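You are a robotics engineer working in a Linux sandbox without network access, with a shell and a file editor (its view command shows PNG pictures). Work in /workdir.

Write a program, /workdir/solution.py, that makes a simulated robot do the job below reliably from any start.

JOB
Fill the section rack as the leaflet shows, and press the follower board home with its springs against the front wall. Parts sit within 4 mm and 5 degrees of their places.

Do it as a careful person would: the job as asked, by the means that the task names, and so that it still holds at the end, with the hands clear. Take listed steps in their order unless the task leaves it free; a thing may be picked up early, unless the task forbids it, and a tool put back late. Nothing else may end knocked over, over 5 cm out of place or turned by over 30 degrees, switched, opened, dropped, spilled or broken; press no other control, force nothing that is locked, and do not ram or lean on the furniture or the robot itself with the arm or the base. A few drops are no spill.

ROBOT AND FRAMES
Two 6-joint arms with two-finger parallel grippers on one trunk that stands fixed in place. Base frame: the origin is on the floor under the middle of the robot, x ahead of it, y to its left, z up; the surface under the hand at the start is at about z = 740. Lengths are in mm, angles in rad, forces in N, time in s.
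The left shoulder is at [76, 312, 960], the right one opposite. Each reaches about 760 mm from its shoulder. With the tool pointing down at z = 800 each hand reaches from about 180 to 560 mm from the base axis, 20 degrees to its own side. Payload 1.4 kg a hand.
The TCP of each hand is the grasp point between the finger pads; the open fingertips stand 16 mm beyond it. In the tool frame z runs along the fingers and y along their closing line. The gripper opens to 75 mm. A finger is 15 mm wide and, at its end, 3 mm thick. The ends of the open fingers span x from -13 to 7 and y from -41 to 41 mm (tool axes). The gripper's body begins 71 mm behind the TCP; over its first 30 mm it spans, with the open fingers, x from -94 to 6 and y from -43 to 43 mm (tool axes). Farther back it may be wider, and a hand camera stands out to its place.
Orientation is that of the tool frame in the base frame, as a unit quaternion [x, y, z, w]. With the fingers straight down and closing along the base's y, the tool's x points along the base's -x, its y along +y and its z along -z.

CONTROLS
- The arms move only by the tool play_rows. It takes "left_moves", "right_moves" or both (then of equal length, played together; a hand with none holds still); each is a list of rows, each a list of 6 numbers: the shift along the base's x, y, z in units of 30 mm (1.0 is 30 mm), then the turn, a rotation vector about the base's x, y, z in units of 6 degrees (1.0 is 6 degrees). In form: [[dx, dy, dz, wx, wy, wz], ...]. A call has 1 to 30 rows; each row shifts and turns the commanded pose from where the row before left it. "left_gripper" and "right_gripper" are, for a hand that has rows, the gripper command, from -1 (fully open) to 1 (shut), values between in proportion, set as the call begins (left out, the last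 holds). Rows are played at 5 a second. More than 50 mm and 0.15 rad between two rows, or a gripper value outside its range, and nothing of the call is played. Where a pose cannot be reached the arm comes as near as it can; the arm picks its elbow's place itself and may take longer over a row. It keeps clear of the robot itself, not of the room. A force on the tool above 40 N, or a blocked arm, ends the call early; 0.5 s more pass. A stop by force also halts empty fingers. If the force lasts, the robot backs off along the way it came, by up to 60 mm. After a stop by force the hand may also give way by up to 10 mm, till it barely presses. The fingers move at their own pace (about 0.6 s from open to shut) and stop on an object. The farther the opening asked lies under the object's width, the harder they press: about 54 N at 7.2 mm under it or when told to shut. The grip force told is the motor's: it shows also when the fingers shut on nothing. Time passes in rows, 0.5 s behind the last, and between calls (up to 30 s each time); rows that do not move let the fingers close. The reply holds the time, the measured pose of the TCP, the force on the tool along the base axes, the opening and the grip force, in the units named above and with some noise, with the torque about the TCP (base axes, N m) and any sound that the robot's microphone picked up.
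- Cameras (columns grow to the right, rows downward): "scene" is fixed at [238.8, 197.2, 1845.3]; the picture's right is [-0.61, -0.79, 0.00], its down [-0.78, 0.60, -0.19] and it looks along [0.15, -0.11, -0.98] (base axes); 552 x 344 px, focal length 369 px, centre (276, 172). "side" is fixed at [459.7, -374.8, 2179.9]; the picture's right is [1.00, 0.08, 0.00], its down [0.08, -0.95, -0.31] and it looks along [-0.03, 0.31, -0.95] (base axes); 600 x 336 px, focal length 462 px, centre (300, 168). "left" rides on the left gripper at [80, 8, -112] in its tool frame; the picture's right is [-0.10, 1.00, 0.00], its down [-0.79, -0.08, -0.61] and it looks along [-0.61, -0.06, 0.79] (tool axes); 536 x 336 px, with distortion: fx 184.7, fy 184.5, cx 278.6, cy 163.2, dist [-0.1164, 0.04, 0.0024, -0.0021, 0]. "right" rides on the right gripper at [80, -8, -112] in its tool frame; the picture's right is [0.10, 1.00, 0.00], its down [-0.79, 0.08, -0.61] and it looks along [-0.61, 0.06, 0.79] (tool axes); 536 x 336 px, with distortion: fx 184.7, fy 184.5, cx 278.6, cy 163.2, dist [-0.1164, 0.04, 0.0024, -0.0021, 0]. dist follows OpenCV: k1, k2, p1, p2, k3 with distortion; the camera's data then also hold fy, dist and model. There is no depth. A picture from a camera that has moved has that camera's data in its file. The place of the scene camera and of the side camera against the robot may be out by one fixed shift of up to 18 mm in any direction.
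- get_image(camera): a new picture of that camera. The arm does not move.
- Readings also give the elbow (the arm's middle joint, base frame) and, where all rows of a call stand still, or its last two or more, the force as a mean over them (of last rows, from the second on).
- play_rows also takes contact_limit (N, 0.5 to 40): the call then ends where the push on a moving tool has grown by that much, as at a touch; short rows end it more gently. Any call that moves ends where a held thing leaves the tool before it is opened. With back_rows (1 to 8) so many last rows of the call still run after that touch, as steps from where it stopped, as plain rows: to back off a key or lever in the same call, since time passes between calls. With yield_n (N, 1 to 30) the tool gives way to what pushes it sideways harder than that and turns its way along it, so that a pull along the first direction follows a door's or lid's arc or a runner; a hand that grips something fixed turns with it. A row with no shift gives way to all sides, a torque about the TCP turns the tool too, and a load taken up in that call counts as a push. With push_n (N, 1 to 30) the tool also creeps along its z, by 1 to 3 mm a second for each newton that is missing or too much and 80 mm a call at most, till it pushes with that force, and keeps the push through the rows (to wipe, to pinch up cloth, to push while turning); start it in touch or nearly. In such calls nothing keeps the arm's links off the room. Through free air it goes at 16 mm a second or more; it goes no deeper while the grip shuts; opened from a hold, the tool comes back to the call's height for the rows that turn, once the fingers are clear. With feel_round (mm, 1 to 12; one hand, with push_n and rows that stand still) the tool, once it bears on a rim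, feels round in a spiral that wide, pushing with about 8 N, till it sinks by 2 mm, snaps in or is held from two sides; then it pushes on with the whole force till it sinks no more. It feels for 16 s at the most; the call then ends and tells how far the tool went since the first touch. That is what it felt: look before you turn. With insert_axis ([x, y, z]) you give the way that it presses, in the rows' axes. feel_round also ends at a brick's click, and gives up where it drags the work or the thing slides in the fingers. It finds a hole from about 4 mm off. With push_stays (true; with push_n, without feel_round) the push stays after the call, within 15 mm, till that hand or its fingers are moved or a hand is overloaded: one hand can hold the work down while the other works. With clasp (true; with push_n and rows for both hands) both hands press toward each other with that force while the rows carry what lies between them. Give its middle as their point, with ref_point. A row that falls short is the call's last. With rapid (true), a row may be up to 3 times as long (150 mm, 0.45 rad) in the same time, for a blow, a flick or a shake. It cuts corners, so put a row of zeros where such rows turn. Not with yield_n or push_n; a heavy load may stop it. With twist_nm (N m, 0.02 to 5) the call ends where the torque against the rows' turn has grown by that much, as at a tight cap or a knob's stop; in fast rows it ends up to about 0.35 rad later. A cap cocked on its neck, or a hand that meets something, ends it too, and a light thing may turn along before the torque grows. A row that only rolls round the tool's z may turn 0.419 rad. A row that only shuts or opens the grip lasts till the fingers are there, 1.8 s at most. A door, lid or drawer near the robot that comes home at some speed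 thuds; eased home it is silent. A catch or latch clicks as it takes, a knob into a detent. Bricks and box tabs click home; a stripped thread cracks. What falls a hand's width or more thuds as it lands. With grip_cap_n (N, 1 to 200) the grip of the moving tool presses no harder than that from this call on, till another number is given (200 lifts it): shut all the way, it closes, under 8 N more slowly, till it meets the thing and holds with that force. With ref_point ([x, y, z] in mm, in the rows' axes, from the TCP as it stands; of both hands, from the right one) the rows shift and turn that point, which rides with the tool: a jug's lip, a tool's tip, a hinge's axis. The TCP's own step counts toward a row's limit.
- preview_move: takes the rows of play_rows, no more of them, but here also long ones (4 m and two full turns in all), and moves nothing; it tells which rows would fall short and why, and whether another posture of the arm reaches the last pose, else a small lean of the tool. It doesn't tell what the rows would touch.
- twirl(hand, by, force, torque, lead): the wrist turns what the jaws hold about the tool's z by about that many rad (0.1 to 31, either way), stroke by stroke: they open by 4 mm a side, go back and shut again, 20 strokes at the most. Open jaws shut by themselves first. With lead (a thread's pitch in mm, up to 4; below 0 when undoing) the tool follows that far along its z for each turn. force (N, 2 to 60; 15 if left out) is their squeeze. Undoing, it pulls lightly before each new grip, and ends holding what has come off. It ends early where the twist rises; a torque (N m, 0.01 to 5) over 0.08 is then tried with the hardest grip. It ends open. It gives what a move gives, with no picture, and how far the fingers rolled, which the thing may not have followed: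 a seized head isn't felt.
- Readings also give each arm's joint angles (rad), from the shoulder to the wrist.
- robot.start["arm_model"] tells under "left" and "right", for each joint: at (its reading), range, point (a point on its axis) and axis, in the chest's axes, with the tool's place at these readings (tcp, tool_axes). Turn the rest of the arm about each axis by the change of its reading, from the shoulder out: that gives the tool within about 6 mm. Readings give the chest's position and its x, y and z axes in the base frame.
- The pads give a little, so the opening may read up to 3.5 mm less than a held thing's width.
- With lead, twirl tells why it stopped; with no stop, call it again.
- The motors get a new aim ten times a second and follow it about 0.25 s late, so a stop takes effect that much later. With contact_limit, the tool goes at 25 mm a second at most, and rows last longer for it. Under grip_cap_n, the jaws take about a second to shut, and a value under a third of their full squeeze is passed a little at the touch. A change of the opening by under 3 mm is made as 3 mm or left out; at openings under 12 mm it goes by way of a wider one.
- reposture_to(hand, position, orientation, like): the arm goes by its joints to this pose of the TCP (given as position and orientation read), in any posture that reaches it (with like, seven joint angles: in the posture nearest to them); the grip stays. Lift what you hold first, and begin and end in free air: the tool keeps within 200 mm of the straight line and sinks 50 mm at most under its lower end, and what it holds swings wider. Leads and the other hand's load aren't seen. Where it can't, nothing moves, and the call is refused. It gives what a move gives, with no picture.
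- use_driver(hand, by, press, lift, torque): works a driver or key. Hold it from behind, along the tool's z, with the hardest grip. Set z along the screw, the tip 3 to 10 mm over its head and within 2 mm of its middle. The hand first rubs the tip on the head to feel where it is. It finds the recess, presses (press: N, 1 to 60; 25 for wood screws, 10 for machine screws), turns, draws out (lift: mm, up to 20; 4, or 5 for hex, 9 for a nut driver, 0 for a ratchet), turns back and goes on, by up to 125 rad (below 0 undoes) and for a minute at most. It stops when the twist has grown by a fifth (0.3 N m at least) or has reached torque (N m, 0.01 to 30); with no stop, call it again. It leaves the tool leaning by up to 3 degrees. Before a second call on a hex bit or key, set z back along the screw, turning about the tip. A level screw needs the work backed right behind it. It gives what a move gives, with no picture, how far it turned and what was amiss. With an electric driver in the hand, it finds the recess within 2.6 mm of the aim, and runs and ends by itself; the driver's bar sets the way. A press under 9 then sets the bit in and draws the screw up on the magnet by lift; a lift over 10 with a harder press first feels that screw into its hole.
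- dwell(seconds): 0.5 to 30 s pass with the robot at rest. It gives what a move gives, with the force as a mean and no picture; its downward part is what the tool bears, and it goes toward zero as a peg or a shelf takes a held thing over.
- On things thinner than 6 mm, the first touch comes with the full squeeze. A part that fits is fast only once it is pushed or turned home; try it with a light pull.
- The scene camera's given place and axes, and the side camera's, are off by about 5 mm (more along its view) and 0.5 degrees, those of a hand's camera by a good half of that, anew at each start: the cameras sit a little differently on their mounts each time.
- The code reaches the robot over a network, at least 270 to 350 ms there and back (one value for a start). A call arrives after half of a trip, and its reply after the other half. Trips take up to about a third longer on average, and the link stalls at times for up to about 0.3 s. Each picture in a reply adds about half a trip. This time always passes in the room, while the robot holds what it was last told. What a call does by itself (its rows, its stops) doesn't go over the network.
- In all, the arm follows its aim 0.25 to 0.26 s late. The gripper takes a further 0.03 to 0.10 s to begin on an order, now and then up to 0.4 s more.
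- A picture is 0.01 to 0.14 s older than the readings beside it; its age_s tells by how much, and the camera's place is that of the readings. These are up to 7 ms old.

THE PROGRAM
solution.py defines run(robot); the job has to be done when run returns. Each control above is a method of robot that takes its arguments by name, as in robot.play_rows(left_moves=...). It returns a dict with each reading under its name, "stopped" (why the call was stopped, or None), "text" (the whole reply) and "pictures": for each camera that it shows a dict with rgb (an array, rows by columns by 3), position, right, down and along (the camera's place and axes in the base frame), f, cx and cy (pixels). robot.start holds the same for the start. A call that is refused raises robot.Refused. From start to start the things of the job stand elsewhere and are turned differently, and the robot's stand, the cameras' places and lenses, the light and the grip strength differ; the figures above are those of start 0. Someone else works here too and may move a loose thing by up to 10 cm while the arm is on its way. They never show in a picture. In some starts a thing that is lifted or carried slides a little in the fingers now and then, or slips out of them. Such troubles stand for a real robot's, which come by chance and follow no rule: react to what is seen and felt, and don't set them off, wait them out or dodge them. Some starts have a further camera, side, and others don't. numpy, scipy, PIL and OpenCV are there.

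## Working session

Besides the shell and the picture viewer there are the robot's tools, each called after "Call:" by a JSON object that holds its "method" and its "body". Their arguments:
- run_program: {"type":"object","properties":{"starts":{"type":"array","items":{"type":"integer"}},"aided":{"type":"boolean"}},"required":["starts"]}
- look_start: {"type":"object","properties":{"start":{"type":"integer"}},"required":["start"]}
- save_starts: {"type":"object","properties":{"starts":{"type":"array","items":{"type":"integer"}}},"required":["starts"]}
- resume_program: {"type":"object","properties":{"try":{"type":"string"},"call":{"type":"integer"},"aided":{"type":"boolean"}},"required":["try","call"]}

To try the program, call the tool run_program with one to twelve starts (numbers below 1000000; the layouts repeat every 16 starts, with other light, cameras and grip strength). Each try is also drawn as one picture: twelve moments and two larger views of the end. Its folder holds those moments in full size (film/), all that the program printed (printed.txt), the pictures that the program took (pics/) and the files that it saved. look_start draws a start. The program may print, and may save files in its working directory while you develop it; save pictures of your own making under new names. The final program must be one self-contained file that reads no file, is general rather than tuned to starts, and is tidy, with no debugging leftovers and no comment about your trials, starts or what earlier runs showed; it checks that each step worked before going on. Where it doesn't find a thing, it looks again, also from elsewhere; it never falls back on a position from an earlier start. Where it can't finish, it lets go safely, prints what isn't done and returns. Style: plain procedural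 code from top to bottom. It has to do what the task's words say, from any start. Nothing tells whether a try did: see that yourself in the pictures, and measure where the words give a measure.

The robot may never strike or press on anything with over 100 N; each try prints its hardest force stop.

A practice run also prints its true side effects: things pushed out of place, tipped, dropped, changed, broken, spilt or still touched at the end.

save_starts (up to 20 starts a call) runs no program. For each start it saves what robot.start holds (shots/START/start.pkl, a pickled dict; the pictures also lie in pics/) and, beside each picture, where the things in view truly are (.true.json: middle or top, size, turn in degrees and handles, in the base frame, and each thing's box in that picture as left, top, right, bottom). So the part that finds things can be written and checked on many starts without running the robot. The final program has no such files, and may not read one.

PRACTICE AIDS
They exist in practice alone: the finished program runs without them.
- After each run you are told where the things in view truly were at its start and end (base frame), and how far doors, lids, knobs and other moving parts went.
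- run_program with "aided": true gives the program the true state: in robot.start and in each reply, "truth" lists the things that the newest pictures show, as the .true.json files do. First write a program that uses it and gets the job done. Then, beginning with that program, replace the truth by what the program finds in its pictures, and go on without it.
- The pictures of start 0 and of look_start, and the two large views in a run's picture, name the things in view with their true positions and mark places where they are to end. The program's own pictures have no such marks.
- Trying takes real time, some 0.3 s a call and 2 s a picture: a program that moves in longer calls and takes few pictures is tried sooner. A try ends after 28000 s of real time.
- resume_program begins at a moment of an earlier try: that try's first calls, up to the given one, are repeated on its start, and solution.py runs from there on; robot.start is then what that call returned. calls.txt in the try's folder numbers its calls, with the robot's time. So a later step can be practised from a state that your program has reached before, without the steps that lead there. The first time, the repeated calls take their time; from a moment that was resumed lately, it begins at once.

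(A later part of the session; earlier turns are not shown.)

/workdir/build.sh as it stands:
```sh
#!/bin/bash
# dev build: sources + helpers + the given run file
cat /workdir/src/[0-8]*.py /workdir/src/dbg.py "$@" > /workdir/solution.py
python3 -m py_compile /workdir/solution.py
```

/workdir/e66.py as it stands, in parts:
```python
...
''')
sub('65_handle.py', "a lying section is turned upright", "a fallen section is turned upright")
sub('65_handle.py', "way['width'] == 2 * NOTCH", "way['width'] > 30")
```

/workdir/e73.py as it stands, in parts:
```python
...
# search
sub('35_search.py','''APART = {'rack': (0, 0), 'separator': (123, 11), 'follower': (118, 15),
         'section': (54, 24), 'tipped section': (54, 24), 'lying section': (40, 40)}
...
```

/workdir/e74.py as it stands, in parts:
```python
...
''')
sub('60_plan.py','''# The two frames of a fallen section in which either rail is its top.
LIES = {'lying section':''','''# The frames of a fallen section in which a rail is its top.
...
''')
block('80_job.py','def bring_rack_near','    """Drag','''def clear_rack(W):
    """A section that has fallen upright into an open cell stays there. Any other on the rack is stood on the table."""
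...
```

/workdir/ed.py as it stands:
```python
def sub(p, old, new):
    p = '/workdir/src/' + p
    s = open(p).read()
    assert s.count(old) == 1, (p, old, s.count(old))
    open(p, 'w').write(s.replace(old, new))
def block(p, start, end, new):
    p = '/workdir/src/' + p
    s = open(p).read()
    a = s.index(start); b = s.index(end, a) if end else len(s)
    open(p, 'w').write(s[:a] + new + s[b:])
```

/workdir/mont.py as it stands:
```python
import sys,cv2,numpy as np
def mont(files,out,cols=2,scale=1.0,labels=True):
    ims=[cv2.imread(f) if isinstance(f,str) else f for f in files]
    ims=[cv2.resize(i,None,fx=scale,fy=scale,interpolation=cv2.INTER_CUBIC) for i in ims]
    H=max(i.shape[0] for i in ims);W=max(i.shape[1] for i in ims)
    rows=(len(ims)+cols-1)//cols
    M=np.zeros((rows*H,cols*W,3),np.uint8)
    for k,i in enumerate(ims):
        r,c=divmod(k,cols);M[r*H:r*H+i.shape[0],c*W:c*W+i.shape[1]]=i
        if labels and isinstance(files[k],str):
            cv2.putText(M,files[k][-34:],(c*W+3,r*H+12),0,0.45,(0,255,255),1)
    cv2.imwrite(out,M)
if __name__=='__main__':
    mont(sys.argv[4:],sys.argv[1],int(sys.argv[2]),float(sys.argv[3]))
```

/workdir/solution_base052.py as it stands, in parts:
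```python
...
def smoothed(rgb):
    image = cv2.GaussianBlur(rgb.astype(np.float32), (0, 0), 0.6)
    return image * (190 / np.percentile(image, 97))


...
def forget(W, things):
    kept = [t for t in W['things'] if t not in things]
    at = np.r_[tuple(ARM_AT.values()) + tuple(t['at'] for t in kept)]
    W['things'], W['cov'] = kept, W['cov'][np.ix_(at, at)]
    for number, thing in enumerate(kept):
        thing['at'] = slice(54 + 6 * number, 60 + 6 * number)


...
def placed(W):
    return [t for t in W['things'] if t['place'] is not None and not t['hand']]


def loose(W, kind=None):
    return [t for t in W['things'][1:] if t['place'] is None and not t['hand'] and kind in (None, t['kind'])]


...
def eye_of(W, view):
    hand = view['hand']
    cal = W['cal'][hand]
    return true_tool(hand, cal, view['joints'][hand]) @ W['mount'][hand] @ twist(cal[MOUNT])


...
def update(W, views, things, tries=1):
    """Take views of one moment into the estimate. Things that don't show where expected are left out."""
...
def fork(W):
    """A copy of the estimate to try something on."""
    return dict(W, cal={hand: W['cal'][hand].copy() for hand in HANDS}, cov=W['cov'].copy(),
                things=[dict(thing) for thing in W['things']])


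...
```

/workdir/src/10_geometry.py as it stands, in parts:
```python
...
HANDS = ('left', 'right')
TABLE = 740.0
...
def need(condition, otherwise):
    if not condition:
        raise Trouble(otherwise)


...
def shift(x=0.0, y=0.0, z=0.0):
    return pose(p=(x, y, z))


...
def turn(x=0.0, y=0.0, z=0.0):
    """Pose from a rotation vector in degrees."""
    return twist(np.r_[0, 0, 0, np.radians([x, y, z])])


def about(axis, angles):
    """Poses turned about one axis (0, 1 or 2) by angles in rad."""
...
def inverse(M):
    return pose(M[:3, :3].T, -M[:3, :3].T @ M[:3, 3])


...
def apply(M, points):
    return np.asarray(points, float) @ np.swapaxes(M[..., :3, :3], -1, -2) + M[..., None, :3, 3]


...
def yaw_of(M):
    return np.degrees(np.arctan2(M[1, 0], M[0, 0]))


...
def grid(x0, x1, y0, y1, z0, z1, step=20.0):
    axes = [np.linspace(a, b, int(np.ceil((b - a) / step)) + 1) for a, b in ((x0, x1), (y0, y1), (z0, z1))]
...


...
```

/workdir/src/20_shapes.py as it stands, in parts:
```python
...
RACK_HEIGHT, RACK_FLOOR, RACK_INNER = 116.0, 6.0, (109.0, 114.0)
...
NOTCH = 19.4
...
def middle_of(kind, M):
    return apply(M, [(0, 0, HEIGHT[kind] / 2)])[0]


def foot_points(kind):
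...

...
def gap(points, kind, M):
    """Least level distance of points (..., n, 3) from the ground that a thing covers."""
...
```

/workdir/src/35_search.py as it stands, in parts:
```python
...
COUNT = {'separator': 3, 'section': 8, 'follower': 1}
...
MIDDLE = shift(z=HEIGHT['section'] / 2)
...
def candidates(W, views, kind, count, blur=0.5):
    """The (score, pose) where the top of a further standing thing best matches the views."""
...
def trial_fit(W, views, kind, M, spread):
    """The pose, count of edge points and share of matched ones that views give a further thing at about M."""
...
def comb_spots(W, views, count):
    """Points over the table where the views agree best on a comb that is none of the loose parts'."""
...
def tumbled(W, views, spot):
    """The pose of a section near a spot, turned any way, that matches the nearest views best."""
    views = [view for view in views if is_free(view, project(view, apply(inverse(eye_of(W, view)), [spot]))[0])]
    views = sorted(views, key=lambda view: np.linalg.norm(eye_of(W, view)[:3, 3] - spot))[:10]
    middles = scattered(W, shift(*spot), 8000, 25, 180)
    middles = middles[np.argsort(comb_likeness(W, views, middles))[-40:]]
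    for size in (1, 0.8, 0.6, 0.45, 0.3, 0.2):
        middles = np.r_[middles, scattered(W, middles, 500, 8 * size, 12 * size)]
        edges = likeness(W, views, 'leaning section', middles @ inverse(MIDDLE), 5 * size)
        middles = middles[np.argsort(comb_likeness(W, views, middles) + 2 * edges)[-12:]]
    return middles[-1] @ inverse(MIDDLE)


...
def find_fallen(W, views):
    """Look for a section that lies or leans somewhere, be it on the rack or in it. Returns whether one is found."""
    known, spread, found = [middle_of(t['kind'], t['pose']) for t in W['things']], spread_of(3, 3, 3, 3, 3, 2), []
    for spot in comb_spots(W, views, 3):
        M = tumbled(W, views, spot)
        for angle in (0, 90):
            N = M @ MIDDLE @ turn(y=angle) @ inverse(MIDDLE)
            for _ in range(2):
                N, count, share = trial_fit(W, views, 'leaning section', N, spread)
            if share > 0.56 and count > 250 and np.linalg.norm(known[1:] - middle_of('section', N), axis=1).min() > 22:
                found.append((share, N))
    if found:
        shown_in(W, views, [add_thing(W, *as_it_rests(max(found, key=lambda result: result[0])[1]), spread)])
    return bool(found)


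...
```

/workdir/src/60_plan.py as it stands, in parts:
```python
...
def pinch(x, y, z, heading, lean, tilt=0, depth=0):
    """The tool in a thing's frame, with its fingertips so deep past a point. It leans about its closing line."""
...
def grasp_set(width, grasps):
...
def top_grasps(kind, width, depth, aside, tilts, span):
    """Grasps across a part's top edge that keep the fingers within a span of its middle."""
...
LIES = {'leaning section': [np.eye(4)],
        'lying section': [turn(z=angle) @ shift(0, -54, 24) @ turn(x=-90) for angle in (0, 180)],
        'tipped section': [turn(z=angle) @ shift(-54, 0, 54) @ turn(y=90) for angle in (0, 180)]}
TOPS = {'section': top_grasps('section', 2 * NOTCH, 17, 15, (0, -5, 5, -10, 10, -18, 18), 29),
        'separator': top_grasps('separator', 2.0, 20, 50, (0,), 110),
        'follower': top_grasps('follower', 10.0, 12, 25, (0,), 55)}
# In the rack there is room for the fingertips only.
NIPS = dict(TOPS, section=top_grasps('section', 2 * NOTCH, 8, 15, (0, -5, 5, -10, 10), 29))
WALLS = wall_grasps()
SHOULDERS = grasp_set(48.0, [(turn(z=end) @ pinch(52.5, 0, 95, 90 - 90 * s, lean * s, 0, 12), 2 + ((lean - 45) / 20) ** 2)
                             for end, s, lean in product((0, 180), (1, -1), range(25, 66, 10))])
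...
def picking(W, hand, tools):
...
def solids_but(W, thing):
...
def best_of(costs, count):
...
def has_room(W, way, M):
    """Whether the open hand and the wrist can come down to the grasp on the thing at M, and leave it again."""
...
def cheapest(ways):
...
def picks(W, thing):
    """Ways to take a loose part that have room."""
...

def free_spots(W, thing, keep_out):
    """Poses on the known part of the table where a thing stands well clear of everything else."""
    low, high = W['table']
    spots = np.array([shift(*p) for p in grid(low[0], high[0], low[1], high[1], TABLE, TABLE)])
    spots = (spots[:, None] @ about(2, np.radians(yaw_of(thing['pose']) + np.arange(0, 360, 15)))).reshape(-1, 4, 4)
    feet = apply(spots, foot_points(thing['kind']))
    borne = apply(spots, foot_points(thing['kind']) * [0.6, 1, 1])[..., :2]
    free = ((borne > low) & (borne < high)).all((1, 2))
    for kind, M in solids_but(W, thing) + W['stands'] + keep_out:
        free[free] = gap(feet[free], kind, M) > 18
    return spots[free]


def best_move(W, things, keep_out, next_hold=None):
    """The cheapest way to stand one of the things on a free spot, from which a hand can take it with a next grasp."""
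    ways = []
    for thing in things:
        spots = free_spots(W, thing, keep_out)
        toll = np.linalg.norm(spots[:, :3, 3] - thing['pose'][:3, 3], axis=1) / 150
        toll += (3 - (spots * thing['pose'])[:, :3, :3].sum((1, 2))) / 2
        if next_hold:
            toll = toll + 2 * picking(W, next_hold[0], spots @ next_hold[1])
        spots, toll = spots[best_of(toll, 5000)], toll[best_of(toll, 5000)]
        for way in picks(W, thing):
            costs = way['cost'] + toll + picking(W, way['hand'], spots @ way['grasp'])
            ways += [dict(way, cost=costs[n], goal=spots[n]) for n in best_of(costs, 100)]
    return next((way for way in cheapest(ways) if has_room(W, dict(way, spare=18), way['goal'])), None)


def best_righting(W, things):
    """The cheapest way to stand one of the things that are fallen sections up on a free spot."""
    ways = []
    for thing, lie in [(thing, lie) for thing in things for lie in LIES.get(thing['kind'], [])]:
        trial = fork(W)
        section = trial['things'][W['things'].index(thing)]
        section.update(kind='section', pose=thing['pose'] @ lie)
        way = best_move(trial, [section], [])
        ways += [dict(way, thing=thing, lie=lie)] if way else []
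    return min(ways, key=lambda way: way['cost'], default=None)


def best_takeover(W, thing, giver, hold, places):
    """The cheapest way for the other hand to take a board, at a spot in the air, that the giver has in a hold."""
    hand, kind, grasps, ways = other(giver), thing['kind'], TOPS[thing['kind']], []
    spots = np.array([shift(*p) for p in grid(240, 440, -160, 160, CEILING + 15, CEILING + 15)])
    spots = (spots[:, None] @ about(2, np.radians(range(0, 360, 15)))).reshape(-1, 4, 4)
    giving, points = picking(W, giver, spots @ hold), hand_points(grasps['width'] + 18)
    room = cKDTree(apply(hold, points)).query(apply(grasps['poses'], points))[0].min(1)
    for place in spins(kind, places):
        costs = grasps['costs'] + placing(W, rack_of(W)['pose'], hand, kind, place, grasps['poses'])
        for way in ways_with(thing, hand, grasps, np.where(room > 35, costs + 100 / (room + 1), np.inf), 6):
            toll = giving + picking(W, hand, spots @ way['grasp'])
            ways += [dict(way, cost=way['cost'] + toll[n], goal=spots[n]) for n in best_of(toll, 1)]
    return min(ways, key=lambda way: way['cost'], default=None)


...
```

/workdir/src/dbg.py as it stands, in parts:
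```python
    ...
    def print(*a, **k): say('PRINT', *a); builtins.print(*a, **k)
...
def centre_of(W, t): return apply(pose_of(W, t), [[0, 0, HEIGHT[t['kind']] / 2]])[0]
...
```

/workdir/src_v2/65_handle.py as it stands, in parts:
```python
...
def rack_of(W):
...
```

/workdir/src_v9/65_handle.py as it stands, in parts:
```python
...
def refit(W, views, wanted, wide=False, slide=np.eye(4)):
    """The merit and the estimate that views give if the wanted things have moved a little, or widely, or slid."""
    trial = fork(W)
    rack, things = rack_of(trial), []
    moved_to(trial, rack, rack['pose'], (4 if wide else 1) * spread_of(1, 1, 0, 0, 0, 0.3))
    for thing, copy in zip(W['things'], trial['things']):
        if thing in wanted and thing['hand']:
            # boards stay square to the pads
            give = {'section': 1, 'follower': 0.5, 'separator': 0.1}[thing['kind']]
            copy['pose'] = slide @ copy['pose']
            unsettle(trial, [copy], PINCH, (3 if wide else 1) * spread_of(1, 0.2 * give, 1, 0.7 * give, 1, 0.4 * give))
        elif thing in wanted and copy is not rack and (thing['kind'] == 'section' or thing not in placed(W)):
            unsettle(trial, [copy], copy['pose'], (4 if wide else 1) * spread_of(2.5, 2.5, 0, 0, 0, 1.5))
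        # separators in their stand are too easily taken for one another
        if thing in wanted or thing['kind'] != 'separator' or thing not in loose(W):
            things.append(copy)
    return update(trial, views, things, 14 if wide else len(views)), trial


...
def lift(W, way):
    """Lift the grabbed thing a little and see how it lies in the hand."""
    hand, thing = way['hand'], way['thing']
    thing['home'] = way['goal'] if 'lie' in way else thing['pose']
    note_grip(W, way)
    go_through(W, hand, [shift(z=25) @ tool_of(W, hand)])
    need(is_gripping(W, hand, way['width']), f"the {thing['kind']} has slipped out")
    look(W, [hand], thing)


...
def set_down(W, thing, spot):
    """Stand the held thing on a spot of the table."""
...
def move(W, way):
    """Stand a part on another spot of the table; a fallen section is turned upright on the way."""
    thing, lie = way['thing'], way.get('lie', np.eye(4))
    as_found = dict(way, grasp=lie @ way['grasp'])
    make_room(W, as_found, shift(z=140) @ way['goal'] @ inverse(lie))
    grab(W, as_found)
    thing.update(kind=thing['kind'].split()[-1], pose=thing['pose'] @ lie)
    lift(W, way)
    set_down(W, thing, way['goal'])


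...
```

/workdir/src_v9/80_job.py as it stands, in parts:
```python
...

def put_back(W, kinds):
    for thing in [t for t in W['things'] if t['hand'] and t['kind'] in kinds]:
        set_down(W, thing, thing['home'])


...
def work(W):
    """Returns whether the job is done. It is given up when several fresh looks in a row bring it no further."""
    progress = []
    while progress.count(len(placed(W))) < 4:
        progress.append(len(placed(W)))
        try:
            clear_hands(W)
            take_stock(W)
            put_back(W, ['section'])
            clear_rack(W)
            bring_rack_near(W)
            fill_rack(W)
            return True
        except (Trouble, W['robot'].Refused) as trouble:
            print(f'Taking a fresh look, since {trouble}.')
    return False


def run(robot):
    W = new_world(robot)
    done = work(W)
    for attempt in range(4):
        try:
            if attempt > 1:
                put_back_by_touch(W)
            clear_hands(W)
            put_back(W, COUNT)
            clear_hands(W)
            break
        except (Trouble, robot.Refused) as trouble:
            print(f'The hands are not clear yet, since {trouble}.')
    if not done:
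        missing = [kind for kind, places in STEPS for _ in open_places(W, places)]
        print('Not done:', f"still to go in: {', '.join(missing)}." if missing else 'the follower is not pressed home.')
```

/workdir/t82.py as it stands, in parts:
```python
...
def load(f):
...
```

```bash
cd /workdir; export OMP_NUM_THREADS=1 OPENBLAS_NUM_THREADS=1; python3 - <<'E'
from ed import *
sub('35_search.py',"""    views = sorted(views, key=lambda view: np.linalg.norm(eye_of(W, view)[:3, 3] - spot))[:10]
""","""    views = sorted(views, key=lambda view: np.linalg.norm(eye_of(W, view)[:3, 3] - spot))[:10]
    W = dict(W, things=[t for t in W['things'] if gap([spot], t['kind'], t['pose']) < 110])
""")
sub('35_search.py',"""    for spot in comb_spots(W, views, 3):
        M = tumbled(W, views, spot)
        for angle in (0, 90):
            N = M @ MIDDLE @ turn(y=angle) @ inverse(MIDDLE)
            for _ in range(2):
                N, count, share = trial_fit(W, views, 'leaning section', N, spread)
            if share > 0.56 and count > 250 and np.linalg.norm(known[1:] - middle_of('section', N), axis=1).min() > 22:
                found.append((share, N))
""","""    seeds = [tumbled(W, views, spot) for spot in comb_spots(W, views, 3)]
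    # in a cell of the rack only its top shows
    seeds += [shift(z=RACK_FLOOR) @ M for _, M in candidates(dict(W, things=W['things'][1:]), views, 'section', 3)]
    for M, angle in product(seeds, (0, 90)):
        M = M @ MIDDLE @ turn(y=angle) @ inverse(MIDDLE)
        for _ in range(2):
            M, count, share = trial_fit(W, views, 'leaning section', M, spread)
        if share > 0.56 and count > 250 and np.linalg.norm(known[1:] - middle_of('section', M), axis=1).min() > 22:
            found.append((share, M))
""")
# relocation
sub('60_plan.py',"""        'follower': top_grasps('follower', 10.0, 12, 25, (0,), 55)}
""","""        'follower': top_grasps('follower', 10.0, 12, 25, (0,), 55),
        'tipped section': top_grasps('tipped section', 48.0, 10, 15, (0, -10, 10), 40),
        'lying section': grasp_set(3.0, [(turn(z=side) @ pinch(52.5, 0, rim - 1.5, heading, lean, 0, 14), (lean / 25) ** 2)
                                         for side, rim in zip((0, 90, 180, 270), (48, 24 + NOTCH) * 2)
                                         for heading, lean in product((90, -90), range(-30, 31, 15))])}
TOPS['leaning section'] = TOPS['section']
""")
block('60_plan.py',"def free_spots(","def best_takeover(",'''def free_spots(W, thing, keep_out):
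    """Poses on the known part of the table where a thing stands well clear of everything else, and the toll to get there."""
    (low, high), M = W['table'], thing['home'] if thing['hand'] else thing['pose']
    spots = np.array([shift(*p) for p in grid(low[0], high[0], low[1], high[1], TABLE, TABLE)])
    spots = (spots[:, None] @ about(2, np.radians(yaw_of(M) + np.arange(0, 360, 15)))).reshape(-1, 4, 4)
    feet = apply(spots, foot_points(thing['kind']))
    borne = apply(spots, foot_points(thing['kind']) * [0.6, 0.6, 1])[..., :2]
    free = ((borne > low) & (borne < high)).all((1, 2))
    for solid in solids_but(W, thing) + W['stands'] + keep_out:
        free[free] = gap(feet[free], *solid) > 18
    spots = spots[free]
    return spots, np.linalg.norm(spots[:, :3, 3] - M[:3, 3], axis=1) / 150 + (3 - (spots * M)[:, :3, :3].sum((1, 2))) / 2


def best_move(W, things, keep_out, next_hold=None):
    """The cheapest way to stand one of the things on a free spot, from which a hand can take it with a next grasp."""
    ways = []
    for thing in things:
        spots, toll = free_spots(W, thing, keep_out)
        if next_hold:
            toll = toll + 2 * picking(W, next_hold[0], spots @ next_hold[1])
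        spots, toll = spots[best_of(toll, 5000)], toll[best_of(toll, 5000)]
        for way in picks(W, thing):
            costs = way['cost'] + toll + picking(W, way['hand'], spots @ way['grasp'])
            ways += [dict(way, cost=costs[n], goal=spots[n], spare=max(way['spare'], 10)) for n in best_of(costs, 100)]
    for way in cheapest(ways):
        if all(has_room(W, dict(way, grasp=grasp, spare=18), way['goal']) for grasp in [way['grasp'], *(next_hold or ())[1:]]):
            return way
    return None


def best_spot(W, thing):
    """A free spot for a held section, not the same one each time, or None."""
    spots, toll = free_spots(W, thing, [])
    way = {'thing': thing, 'grasp': inverse(thing['pose']), 'width': thing['width'], 'spare': 18}
    costs = toll + picking(W, thing['hand'], spots @ way['grasp']) + W['random'].uniform(0, 1, len(spots))
    return next((spots[n] for n in best_of(costs, 500) if has_room(W, way, spots[n])), None)


def best_righting(W, things):
    """The cheapest way to stand a fallen one of the things up, or else to lay it where a slanting hand can do so."""
    ways, fallen = [], [thing for thing in things if thing['kind'] in LIES]
    for thing, lie in [(thing, lie) for thing in fallen for lie in LIES[thing['kind']]]:
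        trial = fork(W)
        section = trial['things'][W['things'].index(thing)]
        section.update(kind='section', pose=thing['pose'] @ lie)
        way = best_move(trial, [section], [])
        ways += [dict(way, thing=thing, lie=lie)] if way else []
    for thing, hand in product([] if ways else fallen, HANDS):
        slanting = LIES[thing['kind']][0] @ (SHOULDERS if thing['kind'] == 'tipped section' else WALLS)['poses']
        way = best_move(W, [thing], [], (hand, slanting[np.abs(slanting[:, 2, 2] + 0.7).argmin()]))
        ways += [way] if way else []
    return min(ways, key=lambda way: way['cost'], default=None)


''')
sub('60_plan.py',", goal=spots[n], spare=max(way['spare'], 10))",", goal=spots[n])")
sub('65_handle.py',"""    thing['home'] = way['goal'] if 'lie' in way else thing['pose']
""","""    thing['home'] = thing['pose']
""")
sub('65_handle.py',"""    thing.update(kind=thing['kind'].split()[-1], pose=thing['pose'] @ lie)
""","""    if 'lie' in way:
        thing.update(kind='section', pose=thing['pose'] @ lie)
""")
sub('65_handle.py',"""            give = {'section': 1, 'follower': 0.5, 'separator': 0.1}[thing['kind']]""","""            give = {'follower': 0.5, 'separator': 0.1}.get(thing['kind'], 1)""")
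sub('80_job.py',"""def put_back(W, kinds):
    for thing in [t for t in W['things'] if t['hand'] and t['kind'] in kinds]:
        set_down(W, thing, thing['home'])
""","""def put_back(W, boards):
    \"\"\"Stand a held section on the table and, if told, a held board in its stand.\"\"\"
    for thing in [t for t in W['things'] if t['hand']]:
        if thing['kind'].endswith('section'):
            spot = best_spot(W, thing)
            need(spot is not None, 'there is no free spot for a section')
            set_down(W, thing, spot)
        elif boards:
            set_down(W, thing, thing['home'])
""")
sub('80_job.py',"put_back(W, ['section'])","put_back(W, boards=False)")
sub('80_job.py',"put_back(W, COUNT)","put_back(W, boards=True)")
E
cat > t85.py <<'E'
import core
from core import *
from multiprocessing import Pool
def job(f):
    W,views,O=pickle.load(open(f,'rb')); out=[]; t0=time.process_time()
    W.setdefault('stands',[]); W['stands']=[('stand',M) for _,M in W['stands']]
    W['table']=np.array([205,-520]),np.array([max(rack_of(W)['pose'][0,3]+90,520),600])
    forget(W,loose(W,'section')[1:] if not any(gap([middle_of(t['kind'],t['pose'])],'rack',rack_of(W)['pose'])<20 for t in loose(W)) else [])
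    for t in [t for t in loose(W) if ' ' in t['kind']]:
        way=best_righting(W,[t])
        if way and 'lie' not in way:
            old=t['pose']; t['pose']=way['goal']; w2=best_righting(W,[t]); t['pose']=old
            out.append('[%s %s -> %s %s %.1f then %s]'%(t['kind'][:3],centre_of(W,t).round(),way['goal'][:2,3].round(),way['hand'],way['cost'],w2 and ('lie' in w2,round(w2['cost'],1))))
        elif not way: out.append('[%s %s NONE]'%(t['kind'][:3],centre_of(W,t).round()))
    return '%-16s'%f[5:-4],*out,'%.0fs'%(time.process_time()-t0)
if __name__=='__main__':
    with Pool(2) as p:
        for r in p.imap(job,sorted(glob.glob('odd2/*%s*.pkl'%''.join(sys.argv[1:])))):
            if len(r)>2: print(*r,flush=True)
E
time timeout 560 python3 t85.py
```

```text
043_start131_15  [lyi [ 378. -218.  765.] -> [ 382. -220.] right 0.0 then (False, np.float64(0.0))] 6s
044_start137_27  [lyi [577.  89. 763.] NONE] 7s
044_start137_36  [lyi [ 239. -152.  764.] -> [ 284. -120.] right 0.7 then (True, np.float64(5.1))] [lyi [574.  89. 766.] NONE] 11s
044_start138_12  [lyi [371. 206. 768.] -> [441. 200.] left 1.2 then (True, np.float64(5.2))] 8s
044_start142_22  [lyi [ 406. -271.  765.] -> [ 402. -260.] right 1.9 then (True, np.float64(5.5))] 11s
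051_start158_16  [lyi [ 468. -279.  786.] -> [ 441. -280.] right 2.0 then (True, np.float64(5.4))] 11s
051_start158_8   [lyi [ 584. -312.  764.] -> [ 481. -280.] right 2.7 then (False, np.float64(0.0))] 7s
real	1m3.517s
user	1m58.001s
sys	0m4.451s
```

```bash
cd /workdir; export OMP_NUM_THREADS=1 OPENBLAS_NUM_THREADS=1; cat > t86.py <<'E'
from core import *
for name in ('043_start131_15','051_start158_8','044_start137_27'):
    W,views,O=pickle.load(open('odd2/%s.pkl'%name,'rb')); W['stands']=[('stand',M) for _,M in W['stands']]
    W['table']=np.array([205,-520]),np.array([max(rack_of(W)['pose'][0,3]+90,520),600])
    forget(W,loose(W,'section')[1:])
    print(name,[(t['kind'][:3],t['pose'][:2,3].round().tolist(),round(yaw_of(t['pose']))) for t in W['things'] if t['place'] is None])
    t=[t for t in loose(W) if ' ' in t['kind']][name=='044_start137_27']
    print(' flat picks',len(picks(W,t)), [round(float(picking(W,h,t['pose']@TOPS['lying section']['poses']).min()),1) for h in HANDS])
    for lie in LIES[t['kind']]:
        trial=fork(W); s=trial['things'][W['things'].index(t)]; s.update(kind='section',pose=t['pose']@lie)
        P=picks(trial,s); spots,toll=free_spots(trial,s,[]); print('  picks',len(P),'spots',len(spots))
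        for way in P[:4]:
            c=toll+picking(W,way['hand'],spots@way['grasp']); o=best_of(c,100000)
            ok=[k for k,n in enumerate(o[:1500]) if has_room(trial,dict(way,spare=18),spots[n])]
            print('    ',way['hand'],round(way['cost'],1),len(o),ok[:2],spots[o[ok[0]]][:2,3] if ok else '')
E
time python3 t86.py
```

```text
043_start131_15 [('rac', [376.0, -10.0], -81), ('sec', [431.0, 208.0], 99), ('fol', [427.0, -357.0], -180), ('lyi', [378.0, -217.0], 111)]
 flat picks 8 [3.8, 0.0]
  picks 8 spots 5304
     right 3.0 898 [252, 282] [ 362.5 -220. ]
     right 3.0 738 [210, 235] [ 362.5 -220. ]
     right 3.2 624 [173, 183] [ 362.5 -220. ]
     right 3.4 1093 [228, 303] [ 382.19 -200.  ]
  picks 4 spots 5304
     right 4.0 497 [] 
     right 4.2 415 [] 
     right 7.0 497 [] 
     right 7.2 415 [] 
051_start158_8 [('rac', [396.0, -52.0], -92), ('sec', [426.0, 164.0], 86), ('fol', [420.0, -414.0], 0), ('lyi', [584.0, -311.0], -96)]
 flat picks 8 [inf, 0.0]
  picks 0 spots 5434
  picks 8 spots 5434
     right 3.0 662 [203, 215] [ 382.19 -300.  ]
     right 3.0 627 [322, 331] [ 264.06 -440.  ]
     right 3.0 532 [279, 292] [ 283.75 -460.  ]
     right 3.0 572 [203, 208] [ 382.19 -260.  ]
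044_start137_27 [('rac', [375.0, 111.0], -97), ('sec', [484.0, -128.0], 89), ('fol', [477.0, -263.0], 180), ('lyi', [391.0, 76.0], 119), ('lyi', [577.0, 89.0], -8), ('lyi', [324.0, 305.0], 171)]
 flat picks 0 [0.0, inf]
  picks 0 spots 5652
  picks 0 spots 5652
real	0m14.380s
user	0m13.781s
sys	0m0.383s
```

```bash
cd /workdir; export OMP_NUM_THREADS=1 OPENBLAS_NUM_THREADS=1; python3 - <<'E'
from ed import *
sub('60_plan.py',"for n in best_of(costs, 100)]","for n in best_of(costs, 500)]")
E
timeout 250 python3 t85.py
cat > t87.py <<'E'
# a placed section is forgotten: is it found in its cell again?
import core
from core import *
from multiprocessing import Pool
def job(f):
    W,views,O=pickle.load(open(f,'rb')); views=[dict(v,image=smoothed(v['rgb'])) for v in views]; t0=time.process_time()
    P=[t for t in placed(W) if t['kind']=='section']
    if not P: return
    t=P[-1]; c=centre_of(W,t); forget(W,[t]); ok=find_fallen(W,views); n=W['things'][-1]
    return f,len(P),ok and (n['kind'],(centre_of(W,n)-c).round(),n['pose'][2,2].round(2),n['seen']),'%.0fs'%(time.process_time()-t0)
if __name__=='__main__':
    with Pool(2) as p:
        for r in p.imap(job,sorted(glob.glob('odd2/*.pkl'))[::2]):
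            if r: print(*r,flush=True)
E
time timeout 320 python3 t87.py
```

```text
044_start137_27  [lyi [577.  89. 763.] NONE] 8s
044_start137_36  [lyi [ 239. -152.  764.] -> [ 284. -120.] right 0.7 then (True, np.float64(5.1))] [lyi [574.  89. 766.] NONE] 18s
044_start138_12  [lyi [371. 206. 768.] -> [441. 200.] left 1.2 then (True, np.float64(5.2))] 17s
odd2/041_start112_12.pkl 1 ('leaning section', array([-0., -1.,  1.]), np.float64(1.0), (0, 0.0)) 15s
odd2/041_start120_21.pkl 5 ('leaning section', array([-0., -1., -0.]), np.float64(1.0), (0, 0.0)) 12s
odd2/043_start131_15.pkl 1 ('leaning section', array([3., 1., 0.]), np.float64(1.0), (17, np.float64(0.8462615843838875))) 14s
odd2/044_start137_12.pkl 1 ('leaning section', array([ 3.,  3., -0.]), np.float64(1.0), (0, 0.0)) 14s
odd2/044_start137_27.pkl 1 ('leaning section', array([ 2.,  2., -1.]), np.float64(1.0), (0, 0.0)) 13s
odd2/044_start137_9.pkl 1 ('leaning section', array([ 3., -1., -0.]), np.float64(1.0), (0, 0.0)) 15s
odd2/044_start138_15.pkl 1 ('leaning section', array([ 6.,  1., -2.]), np.float64(1.0), (26, np.float64(0.8891558188025072))) 16s
odd2/044_start138_9.pkl 1 ('leaning section', array([ 4., -1., -0.]), np.float64(1.0), (26, np.float64(0.8586288601744874))) 16s
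odd2/044_start140_12.pkl 2 ('leaning section', array([ 5.,  4., -1.]), np.float64(1.0), (2, np.float64(0.8892271008934636))) 15s
odd2/044_start140_28.pkl 3 ('leaning section', array([ 4.,  2., -2.]), np.float64(1.0), (42, np.float64(0.8769830704098298))) 14s
odd2/044_start143_13.pkl 2 ('leaning section', array([-1., -3.,  3.]), np.float64(1.0), (0, 0.0)) 12s
odd2/051_start157_30.pkl 7 ('leaning section', array([2., 1., 2.]), np.float64(1.0), (0, 0.0)) 17s
odd2/051_start161_9.pkl 1 False 16s
odd2/051_start165_12.pkl 1 ('leaning section', array([3., 0., 0.]), np.float64(1.0), (0, 0.0)) 20s
real	1m54.508s
user	3m25.922s
sys	0m4.868s
```

```bash
cd /workdir; export OMP_NUM_THREADS=1 OPENBLAS_NUM_THREADS=1; timeout 400 python3 t31.py 1 4 8 2>&1 | tail -8 | cut -c1-250; ./build.sh ex/drop.py
```

```text
1 32s+1s [move sec11 r 0.9 (298,-12)>(300,-146,-0)] [drag rac0 l 7.3 (486,77)>(366,57,0)] l1:0.3/66/h0 l2:0.0/73/h0 l3:0.0/82/h0 l6:0.2/73/h14 l8:1.6/59/h23 l10:0.2/76/h11 l11:0.6/62/h11 r7:0.2/62/h11 l4:0.3/92/h10 r9:0.0/70/h10 r5:2.3/73/h10 r12:0.3
4 7s+1s [drag rac0 l 6.4 (440,129)>(380,129,0)] l3:0.0/79/h0 l1:0.0/82/h0 l2:0.0/92/h0 l6:0.3/77/h21 l8:0.8/71/h13 l10:0.2/89/h8 l4:0.4/65/h11 l9:0.4/96/h11 l11:0.6/86/h11 r7:0.4/59/h11 r5:2.3/57/h11 r12:1.0/64/h17
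8 5s+2s [drag rac0 l 5.9 (406,-10)>(366,-50,-0)] l1:1.8/57/h0 l2:0.6/60/h0 l3:0.3/59/h0 r7:0.0/98/h16 r9:0.0/76/h16 r5:0.0/91/h10 r11:1.5/76/h10 l4:0.2/65/h11 l6:1.5/60/h11 l8:0.0/71/h10 [move sec10 l 0.4 (249,242)>(247,251,45)] l10:1.0/59/h11 r12:2.
```

Call:
{"method": "run_program", "body": {"starts": [176,177,178,179,180,181,182,183,184,185], "aided": true}}

```text
start 176: the program ran to its end; ended at 1840 s after 760 calls; force stops 0; side effects: none; picture: runs/053_start176/film.png
truly, at the start (base frame, mm): section rack middle [501.0, 31.0, 798.0], turned 3.0 degrees; separator middle [475.0, 439.0, 792.0], turned 0.0 degrees; separator middle [475.0, 406.0, 792.0], turned 0.0 degrees; separator middle [475.0, 371.0, 792.0], turned 0.0 degrees; comb section middle [625.0, 242.0, 794.0], turned -67.0 degrees; comb section middle [647.0, -176.0, 794.0], turned -82.0 degrees; comb section middle [508.0, 280.0, 794.0], turned -81.0 degrees; comb section middle [498.0, -173.0, 794.0], turned -80.0 degrees; comb section middle [396.0, 282.0, 794.0], turned -97.0 degrees; comb section middle [403.0, -178.0, 794.0], turned -89.0 degrees; comb section middle [299.0, 290.0, 794.0], turned -68.0 degrees; comb section middle [306.0, -75.0, 794.0], turned -100.0 degrees; sprung follower board middle [475.0, -304.0, 802.0], turned -180.0 degrees
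truly, at the end (base frame, mm): section rack middle [410.0, 30.0, 798.0], turned 2.0 degrees; separator middle [411.0, -10.0, 800.0], turned 2.0 degrees; separator middle [409.0, 42.0, 800.0], turned 2.0 degrees; separator middle [408.0, 92.0, 800.0], turned 3.0 degrees; comb section middle [462.0, 69.0, 800.0], turned 3.0 degrees; comb section middle [358.0, -37.0, 800.0], turned 2.0 degrees; comb section middle [459.0, 121.0, 800.0], turned -177.0 degrees; comb section middle [465.0, 18.0, 800.0], turned -177.0 degrees; comb section middle [351.0, 115.0, 800.0], turned -177.0 degrees; comb section middle [355.0, 13.0, 800.0], turned -178.0 degrees; comb section middle [353.0, 64.0, 800.0], turned -178.0 degrees; comb section middle [466.0, -33.0, 800.0], turned 3.0 degrees; sprung follower board middle [414.0, -72.0, 801.0], turned 2.0 degrees
Taking a fresh look, since the right arm stopped short: test drop.
Taking a fresh look, since the right arm stopped short: test drop.

start 177: the program ran to its end; ended at 4780 s after 1696 calls; force stops 0; side effects: sr sec7 on the floor; picture: runs/053_start177/film.png
truly, at the start (base frame, mm): section rack middle [486.0, 77.0, 798.0], turned -90.0 degrees; separator middle [475.0, 489.0, 792.0], turned 0.0 degrees; separator middle [475.0, 456.0, 792.0], turned 0.0 degrees; separator middle [475.0, 421.0, 792.0], turned 0.0 degrees; comb section middle [561.0, 332.0, 794.0], turned -93.0 degrees; comb section middle [580.0, -123.0, 794.0], turned -92.0 degrees; comb section middle [476.0, 335.0, 794.0], turned -82.0 degrees; comb section middle [487.0, -129.0, 794.0], turned -88.0 degrees; comb section middle [398.0, 310.0, 794.0], turned -86.0 degrees; comb section middle [402.0, -158.0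, 794.0], turned -102.0 degrees; comb section middle [329.0, 268.0, 794.0], turned -91.0 degrees; comb section middle [298.0, -12.0, 794.0], turned -75.0 degrees; sprung follower board middle [475.0, -254.0, 802.0], turned -180.0 degrees
truly, at the end (base frame, mm): section rack middle [383.0, 111.0, 798.0], turned -92.0 degrees; separator middle [446.0, 108.0, 800.0], turned -92.0 degrees; separator middle [342.0, 112.0, 800.0], turned -92.0 degrees; separator middle [395.0, 112.0, 800.0], turned -92.0 degrees; comb section middle [422.0, 165.0, 800.0], turned -92.0 degrees; comb section middle [370.0, 166.0, 800.0], turned 88.0 degrees; comb section middle [318.0, 169.0, 800.0], turned 88.0 degrees; comb section middle [366.0, 57.0, 800.0], turned -92.0 degrees; comb section middle [474.0, 163.0, 800.0], turned 88.0 degrees; comb section middle [418.0, 56.0, 800.0], turned -93.0 degrees; comb section middle [470.0, 55.0, 800.0], turned 88.0 degrees; comb section middle [611.0, 256.0, 24.0], turned -31.0 degrees; sprung follower board middle [475.0, -254.0, 802.0], turned -180.0 degrees
Taking a fresh look, since the right arm stopped short: test drop.
Taking a fresh look, since the rack is not where it should be.
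Taking a fresh look, since the left arm stopped short: test drop.
Taking a fresh look, since a section lies on the rack and cannot be taken.
Taking a fresh look, since a section is missing or cannot be stood up.
Taking a fresh look, since a section is missing or cannot be stood up.
Taking a fresh look, since a section is missing or cannot be stood up.
Taking a fresh look, since a section is missing or cannot be stood up.
Taking a fresh look, since a section is missing or cannot be stood up.
Not done: still to go in: section, follower.

start 178: the program ran to its end; ended at 1936 s after 785 calls; force stops 0; side effects: none; picture: runs/053_start178/film.png
truly, at the start (base frame, mm): section rack middle [481.0, 37.0, 798.0], turned -99.0 degrees; separator middle [475.0, 439.0, 792.0], turned 0.0 degrees; separator middle [475.0, 406.0, 792.0], turned 0.0 degrees; separator middle [475.0, 371.0, 792.0], turned 0.0 degrees; comb section middle [603.0, 273.0, 794.0], turned -66.0 degrees; comb section middle [621.0, -177.0, 794.0], turned -118.0 degrees; comb section middle [497.0, 266.0, 794.0], turned -93.0 degrees; comb section middle [517.0, -205.0, 794.0], turned -86.0 degrees; comb section middle [397.0, 265.0, 794.0], turned -80.0 degrees; comb section middle [443.0, -215.0, 794.0], turned -95.0 degrees; comb section middle [306.0, 277.0, 794.0], turned -79.0 degrees; comb section middle [303.0, -190.0, 794.0], turned -70.0 degrees; sprung follower board middle [475.0, -304.0, 802.0], turned -180.0 degrees
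truly, at the end (base frame, mm): section rack middle [385.0, 28.0, 798.0], turned -96.0 degrees; separator middle [345.0, 33.0, 800.0], turned -96.0 degrees; separator middle [447.0, 20.0, 800.0], turned -97.0 degrees; separator middle [396.0, 27.0, 800.0], turned -97.0 degrees; comb section middle [326.0, 90.0, 800.0], turned -97.0 degrees; comb section middle [313.0, -18.0, 800.0], turned -97.0 degrees; comb section middle [428.0, 79.0, 800.0], turned 83.0 degrees; comb section middle [364.0, -24.0, 800.0], turned 84.0 degrees; comb section middle [377.0, 83.0, 800.0], turned 83.0 degrees; comb section middle [415.0, -29.0, 800.0], turned -97.0 degrees; comb section middle [478.0, 72.0, 800.0], turned 84.0 degrees; comb section middle [466.0, -36.0, 800.0], turned 83.0 degrees; sprung follower board middle [283.0, 40.0, 801.0], turned -97.0 degrees
Taking a fresh look, since the left arm stopped short: test drop.
Taking a fresh look, since the section is not where it should be.
Taking a fresh look, since the left arm stopped short: test drop.

start 179: the program ran to its end; ended at 1771 s after 731 calls; force stops 0; side effects: none; picture: runs/053_start179/film.png
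truly, at the start (base frame, mm): section rack middle [448.0, -11.0, 798.0], turned -81.0 degrees; separator middle [425.0, 389.0, 792.0], turned 0.0 degrees; separator middle [425.0, 356.0, 792.0], turned 0.0 degrees; separator middle [425.0, 321.0, 792.0], turned 0.0 degrees; comb section middle [570.0, 219.0, 794.0], turned -69.0 degrees; comb section middle [578.0, -240.0, 794.0], turned -91.0 degrees; comb section middle [429.0, 204.0, 794.0], turned -81.0 degrees; comb section middle [455.0, -238.0, 794.0], turned -77.0 degrees; comb section middle [352.0, 227.0, 794.0], turned -92.0 degrees; comb section middle [353.0, -228.0, 794.0], turned -86.0 degrees; comb section middle [237.0, 223.0, 794.0], turned -80.0 degrees; comb section middle [254.0, -197.0, 794.0], turned 176.0 degrees; sprung follower board middle [425.0, -354.0, 802.0], turned -180.0 degrees
truly, at the end (base frame, mm): section rack middle [377.0, 1.0, 798.0], turned -82.0 degrees; separator middle [337.0, -4.0, 800.0], turned -82.0 degrees; separator middle [388.0, 4.0, 800.0], turned -82.0 degrees; separator middle [439.0, 11.0, 800.0], turned -82.0 degrees; comb section middle [405.0, 59.0, 800.0], turned -82.0 degrees; comb section middle [354.0, 53.0, 800.0], turned -82.0 degrees; comb section middle [371.0, -55.0, 800.0], turned 98.0 degrees; comb section middle [472.0, -40.0, 800.0], turned -81.0 degrees; comb section middle [456.0, 69.0, 800.0], turned -82.0 degrees; comb section middle [421.0, -47.0, 800.0], turned 99.0 degrees; comb section middle [303.0, 45.0, 800.0], turned -82.0 degrees; comb section middle [320.0, -62.0, 800.0], turned -81.0 degrees; sprung follower board middle [276.0, -13.0, 801.0], turned -81.0 degrees
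Taking a fresh look, since the left arm stopped short: test drop.
Taking a fresh look, since the lying section is not where it should be.
Taking a fresh look, since the right arm stopped short: test drop.

start 180: the program ran to its end; ended at 2803 s after 971 calls; force stops 0; side effects: none; picture: runs/053_start180/film.png
truly, at the start (base frame, mm): section rack middle [440.0, 129.0, 798.0], turned -89.0 degrees; separator middle [425.0, 539.0, 792.0], turned 0.0 degrees; separator middle [425.0, 506.0, 792.0], turned 0.0 degrees; separator middle [425.0, 471.0, 792.0], turned 0.0 degrees; comb section middle [542.0, 344.0, 794.0], turned 153.0 degrees; comb section middle [539.0, -92.0, 794.0], turned -103.0 degrees; comb section middle [429.0, 326.0, 794.0], turned -104.0 degrees; comb section middle [448.0, -79.0, 794.0], turned -90.0 degrees; comb section middle [346.0, 341.0, 794.0], turned -82.0 degrees; comb section middle [349.0, -112.0, 794.0], turned 108.0 degrees; comb section middle [240.0, 387.0, 794.0], turned -97.0 degrees; comb section middle [240.0, -99.0, 794.0], turned -120.0 degrees; sprung follower board middle [425.0, -204.0, 802.0], turned -180.0 degrees; leaflet middle [735.0, 229.0, 873.0], turned -96.0 degrees
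truly, at the end (base frame, mm): section rack middle [386.0, 128.0, 798.0], turned -89.0 degrees; separator middle [397.0, 127.0, 800.0], turned -89.0 degrees; separator middle [346.0, 127.0, 800.0], turned -89.0 degrees; separator middle [449.0, 129.0, 800.0], turned -89.0 degrees; comb section middle [541.0, 345.0, 794.0], turned 152.0 degrees; comb section middle [539.0, -92.0, 794.0], turned -103.0 degrees; comb section middle [527.0, 302.0, 873.0], turned -34.0 degrees; comb section middle [448.0, -79.0, 794.0], turned -90.0 degrees; comb section middle [474.0, 184.0, 800.0], turned 91.0 degrees; comb section middle [423.0, 93.0, 814.0], turned 91.0 degrees; comb section middle [475.0, 76.0, 800.0], turned -89.0 degrees; comb section middle [240.0, -99.0, 794.0], turned -120.0 degrees; sprung follower board middle [425.0, -204.0, 802.0], turned -180.0 degrees; divider middle [305.0, -748.0, 800.0], turned 0.0 degrees; mini frame middle [480.0, -743.0, 799.0], turned 0.0 degrees
Taking a fresh look, since the left arm stopped short: test drop.
Taking a fresh look, since the left arm stopped short: test drop.
Taking a fresh look, since a section lies on the rack and cannot be taken.
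Taking a fresh look, since a section lies on the rack and cannot be taken.
Taking a fresh look, since a section lies on the rack and cannot be taken.
Taking a fresh look, since a section lies on the rack and cannot be taken.
Not done: still to go in: section, section, section, section, section, section, follower.

start 181: the simulator could not run this start; take another

start 182: the program ran to its end; ended at 1547 s after 629 calls; force stops 0; side effects: none; picture: runs/053_start182/film.png
truly, at the start (base frame, mm): section rack middle [401.0, 150.0, 798.0], turned -86.0 degrees; separator middle [425.0, 539.0, 792.0], turned 0.0 degrees; separator middle [425.0, 506.0, 792.0], turned 0.0 degrees; separator middle [425.0, 471.0, 792.0], turned 0.0 degrees; comb section middle [543.0, 362.0, 794.0], turned -117.0 degrees; comb section middle [551.0, -55.0, 794.0], turned 156.0 degrees; comb section middle [426.0, 354.0, 794.0], turned -92.0 degrees; comb section middle [433.0, -85.0, 794.0], turned -86.0 degrees; comb section middle [343.0, 356.0, 794.0], turned -84.0 degrees; comb section middle [340.0, -98.0, 794.0], turned -83.0 degrees; comb section middle [250.0, 402.0, 794.0], turned -91.0 degrees; comb section middle [246.0, -93.0, 794.0], turned -95.0 degrees; sprung follower board middle [425.0, -204.0, 802.0], turned -180.0 degrees
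truly, at the end (base frame, mm): section rack middle [401.0, 150.0, 798.0], turned -86.0 degrees; separator middle [464.0, 155.0, 800.0], turned -86.0 degrees; separator middle [361.0, 148.0, 800.0], turned -86.0 degrees; separator middle [413.0, 150.0, 800.0], turned 94.0 degrees; comb section middle [390.0, 95.0, 800.0], turned 94.0 degrees; comb section middle [332.0, 199.0, 800.0], turned -86.0 degrees; comb section middle [485.0, 211.0, 800.0], turned 94.0 degrees; comb section middle [338.0, 91.0, 800.0], turned -86.0 degrees; comb section middle [493.0, 101.0, 800.0], turned 94.0 degrees; comb section middle [441.0, 99.0, 800.0], turned -87.0 degrees; comb section middle [435.0, 207.0, 800.0], turned 94.0 degrees; comb section middle [384.0, 204.0, 800.0], turned -87.0 degrees; sprung follower board middle [300.0, 144.0, 801.0], turned -86.0 degrees; divider middle [305.0, -748.0, 800.0], turned 0.0 degrees; mini frame middle [480.0, -743.0, 799.0], turned 0.0 degrees
Taking a fresh look, since the left arm stopped short: test drop.

start 183: the program ran to its end; ended at 1659 s after 687 calls; force stops 0; side effects: none; picture: runs/053_start183/film.png
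truly, at the start (base frame, mm): section rack middle [451.0, 54.0, 798.0], turned -93.0 degrees; separator middle [425.0, 439.0, 792.0], turned 0.0 degrees; separator middle [425.0, 406.0, 792.0], turned 0.0 degrees; separator middle [425.0, 371.0, 792.0], turned 0.0 degrees; comb section middle [500.0, 265.0, 794.0], turned -90.0 degrees; comb section middle [576.0, -165.0, 794.0], turned -76.0 degrees; comb section middle [433.0, 280.0, 794.0], turned -91.0 degrees; comb section middle [442.0, -201.0, 794.0], turned -73.0 degrees; comb section middle [342.0, 266.0, 794.0], turned -85.0 degrees; comb section middle [347.0, -158.0, 794.0], turned -84.0 degrees; comb section middle [233.0, 233.0, 794.0], turned -76.0 degrees; comb section middle [232.0, -74.0, 794.0], turned -86.0 degrees; sprung follower board middle [425.0, -304.0, 802.0], turned -180.0 degrees
truly, at the end (base frame, mm): section rack middle [406.0, 53.0, 798.0], turned -93.0 degrees; separator middle [366.0, 56.0, 800.0], turned -93.0 degrees; separator middle [469.0, 49.0, 800.0], turned -93.0 degrees; separator middle [418.0, 53.0, 800.0], turned -93.0 degrees; comb section middle [395.0, 109.0, 800.0], turned 87.0 degrees; comb section middle [344.0, 110.0, 800.0], turned -93.0 degrees; comb section middle [498.0, 103.0, 800.0], turned 87.0 degrees; comb section middle [337.0, 2.0, 800.0], turned 87.0 degrees; comb section middle [491.0, -6.0, 800.0], turned 87.0 degrees; comb section middle [441.0, -2.0, 800.0], turned -93.0 degrees; comb section middle [447.0, 106.0, 800.0], turned 87.0 degrees; comb section middle [389.0, 0.0, 800.0], turned -93.0 degrees; sprung follower board middle [305.0, 59.0, 801.0], turned -93.0 degrees
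Taking a fresh look, since the left arm stopped short: test drop.
Taking a fresh look, since the right arm stopped short: test drop.

start 184: the program ran to its end; ended at 1593 s after 691 calls; force stops 0; side effects: none; picture: runs/053_start184/film.png
truly, at the start (base frame, mm): section rack middle [406.0, -9.0, 798.0], turned 169.0 degrees; separator middle [425.0, 389.0, 792.0], turned 0.0 degrees; separator middle [425.0, 356.0, 792.0], turned 0.0 degrees; separator middle [425.0, 321.0, 792.0], turned 0.0 degrees; comb section middle [510.0, 227.0, 794.0], turned -92.0 degrees; comb section middle [545.0, -252.0, 794.0], turned -93.0 degrees; comb section middle [434.0, 207.0, 794.0], turned -91.0 degrees; comb section middle [470.0, -265.0, 794.0], turned -98.0 degrees; comb section middle [360.0, 224.0, 794.0], turned -83.0 degrees; comb section middle [347.0, -263.0, 794.0], turned -85.0 degrees; comb section middle [249.0, 242.0, 794.0], turned 25.0 degrees; comb section middle [223.0, -244.0, 794.0], turned -91.0 degrees; sprung follower board middle [425.0, -354.0, 802.0], turned -180.0 degrees; leaflet middle [716.0, 114.0, 873.0], turned -80.0 degrees
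truly, at the end (base frame, mm): section rack middle [373.0, -34.0, 798.0], turned 171.0 degrees; separator middle [372.0, -45.0, 800.0], turned -9.0 degrees; separator middle [364.0, -96.0, 800.0], turned -9.0 degrees; separator middle [379.0, 6.0, 800.0], turned -9.0 degrees; comb section middle [429.0, -29.0, 800.0], turned 171.0 degrees; comb section middle [313.0, -63.0, 800.0], turned -9.0 degrees; comb section middle [421.0, -79.0, 800.0], turned -8.0 degrees; comb section middle [306.0, -113.0, 800.0], turned -9.0 degrees; comb section middle [321.0, -11.0, 800.0], turned -9.0 degrees; comb section middle [413.0, -129.0, 800.0], turned -9.0 degrees; comb section middle [329.0, 40.0, 800.0], turned -9.0 degrees; comb section middle [436.0, 23.0, 800.0], turned -9.0 degrees; sprung follower board middle [389.0, 67.0, 801.0], turned 171.0 degrees
Taking a fresh look, since the left arm stopped short: test drop.
Taking a fresh look, since the left arm stopped short: test drop.

start 185: the program ran to its end; ended at 1533 s after 634 calls; force stops 0; side effects: none; picture: runs/053_start185/film.png
truly, at the start (base frame, mm): section rack middle [506.0, 78.0, 798.0], turned -96.0 degrees; separator middle [475.0, 489.0, 792.0], turned 0.0 degrees; separator middle [475.0, 456.0, 792.0], turned 0.0 degrees; separator middle [475.0, 421.0, 792.0], turned 0.0 degrees; comb section middle [556.0, 321.0, 794.0], turned -88.0 degrees; comb section middle [561.0, -131.0, 794.0], turned -85.0 degrees; comb section middle [480.0, 304.0, 794.0], turned -93.0 degrees; comb section middle [480.0, -126.0, 794.0], turned -90.0 degrees; comb section middle [404.0, 326.0, 794.0], turned -93.0 degrees; comb section middle [398.0, -145.0, 794.0], turned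 -94.0 degrees; comb section middle [291.0, 330.0, 794.0], turned -118.0 degrees; comb section middle [283.0, -72.0, 794.0], turned -108.0 degrees; sprung follower board middle [475.0, -254.0, 802.0], turned -180.0 degrees
truly, at the end (base frame, mm): section rack middle [372.0, 109.0, 798.0], turned -97.0 degrees; separator middle [383.0, 107.0, 800.0], turned -96.0 degrees; separator middle [332.0, 113.0, 800.0], turned -97.0 degrees; separator middle [435.0, 102.0, 800.0], turned -97.0 degrees; comb section middle [364.0, 165.0, 800.0], turned -97.0 degrees; comb section middle [312.0, 170.0, 800.0], turned -97.0 degrees; comb section middle [454.0, 44.0, 800.0], turned -97.0 degrees; comb section middle [351.0, 56.0, 800.0], turned -97.0 degrees; comb section middle [466.0, 153.0, 800.0], turned 83.0 degrees; comb section middle [300.0, 62.0, 800.0], turned -97.0 degrees; comb section middle [416.0, 159.0, 800.0], turned -97.0 degrees; comb section middle [403.0, 50.0, 800.0], turned -96.0 degrees; sprung follower board middle [271.0, 121.0, 801.0], turned -97.0 degrees
Taking a fresh look, since the left arm stopped short: test drop.
Taking a fresh look, since the right arm stopped short: test drop.
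```

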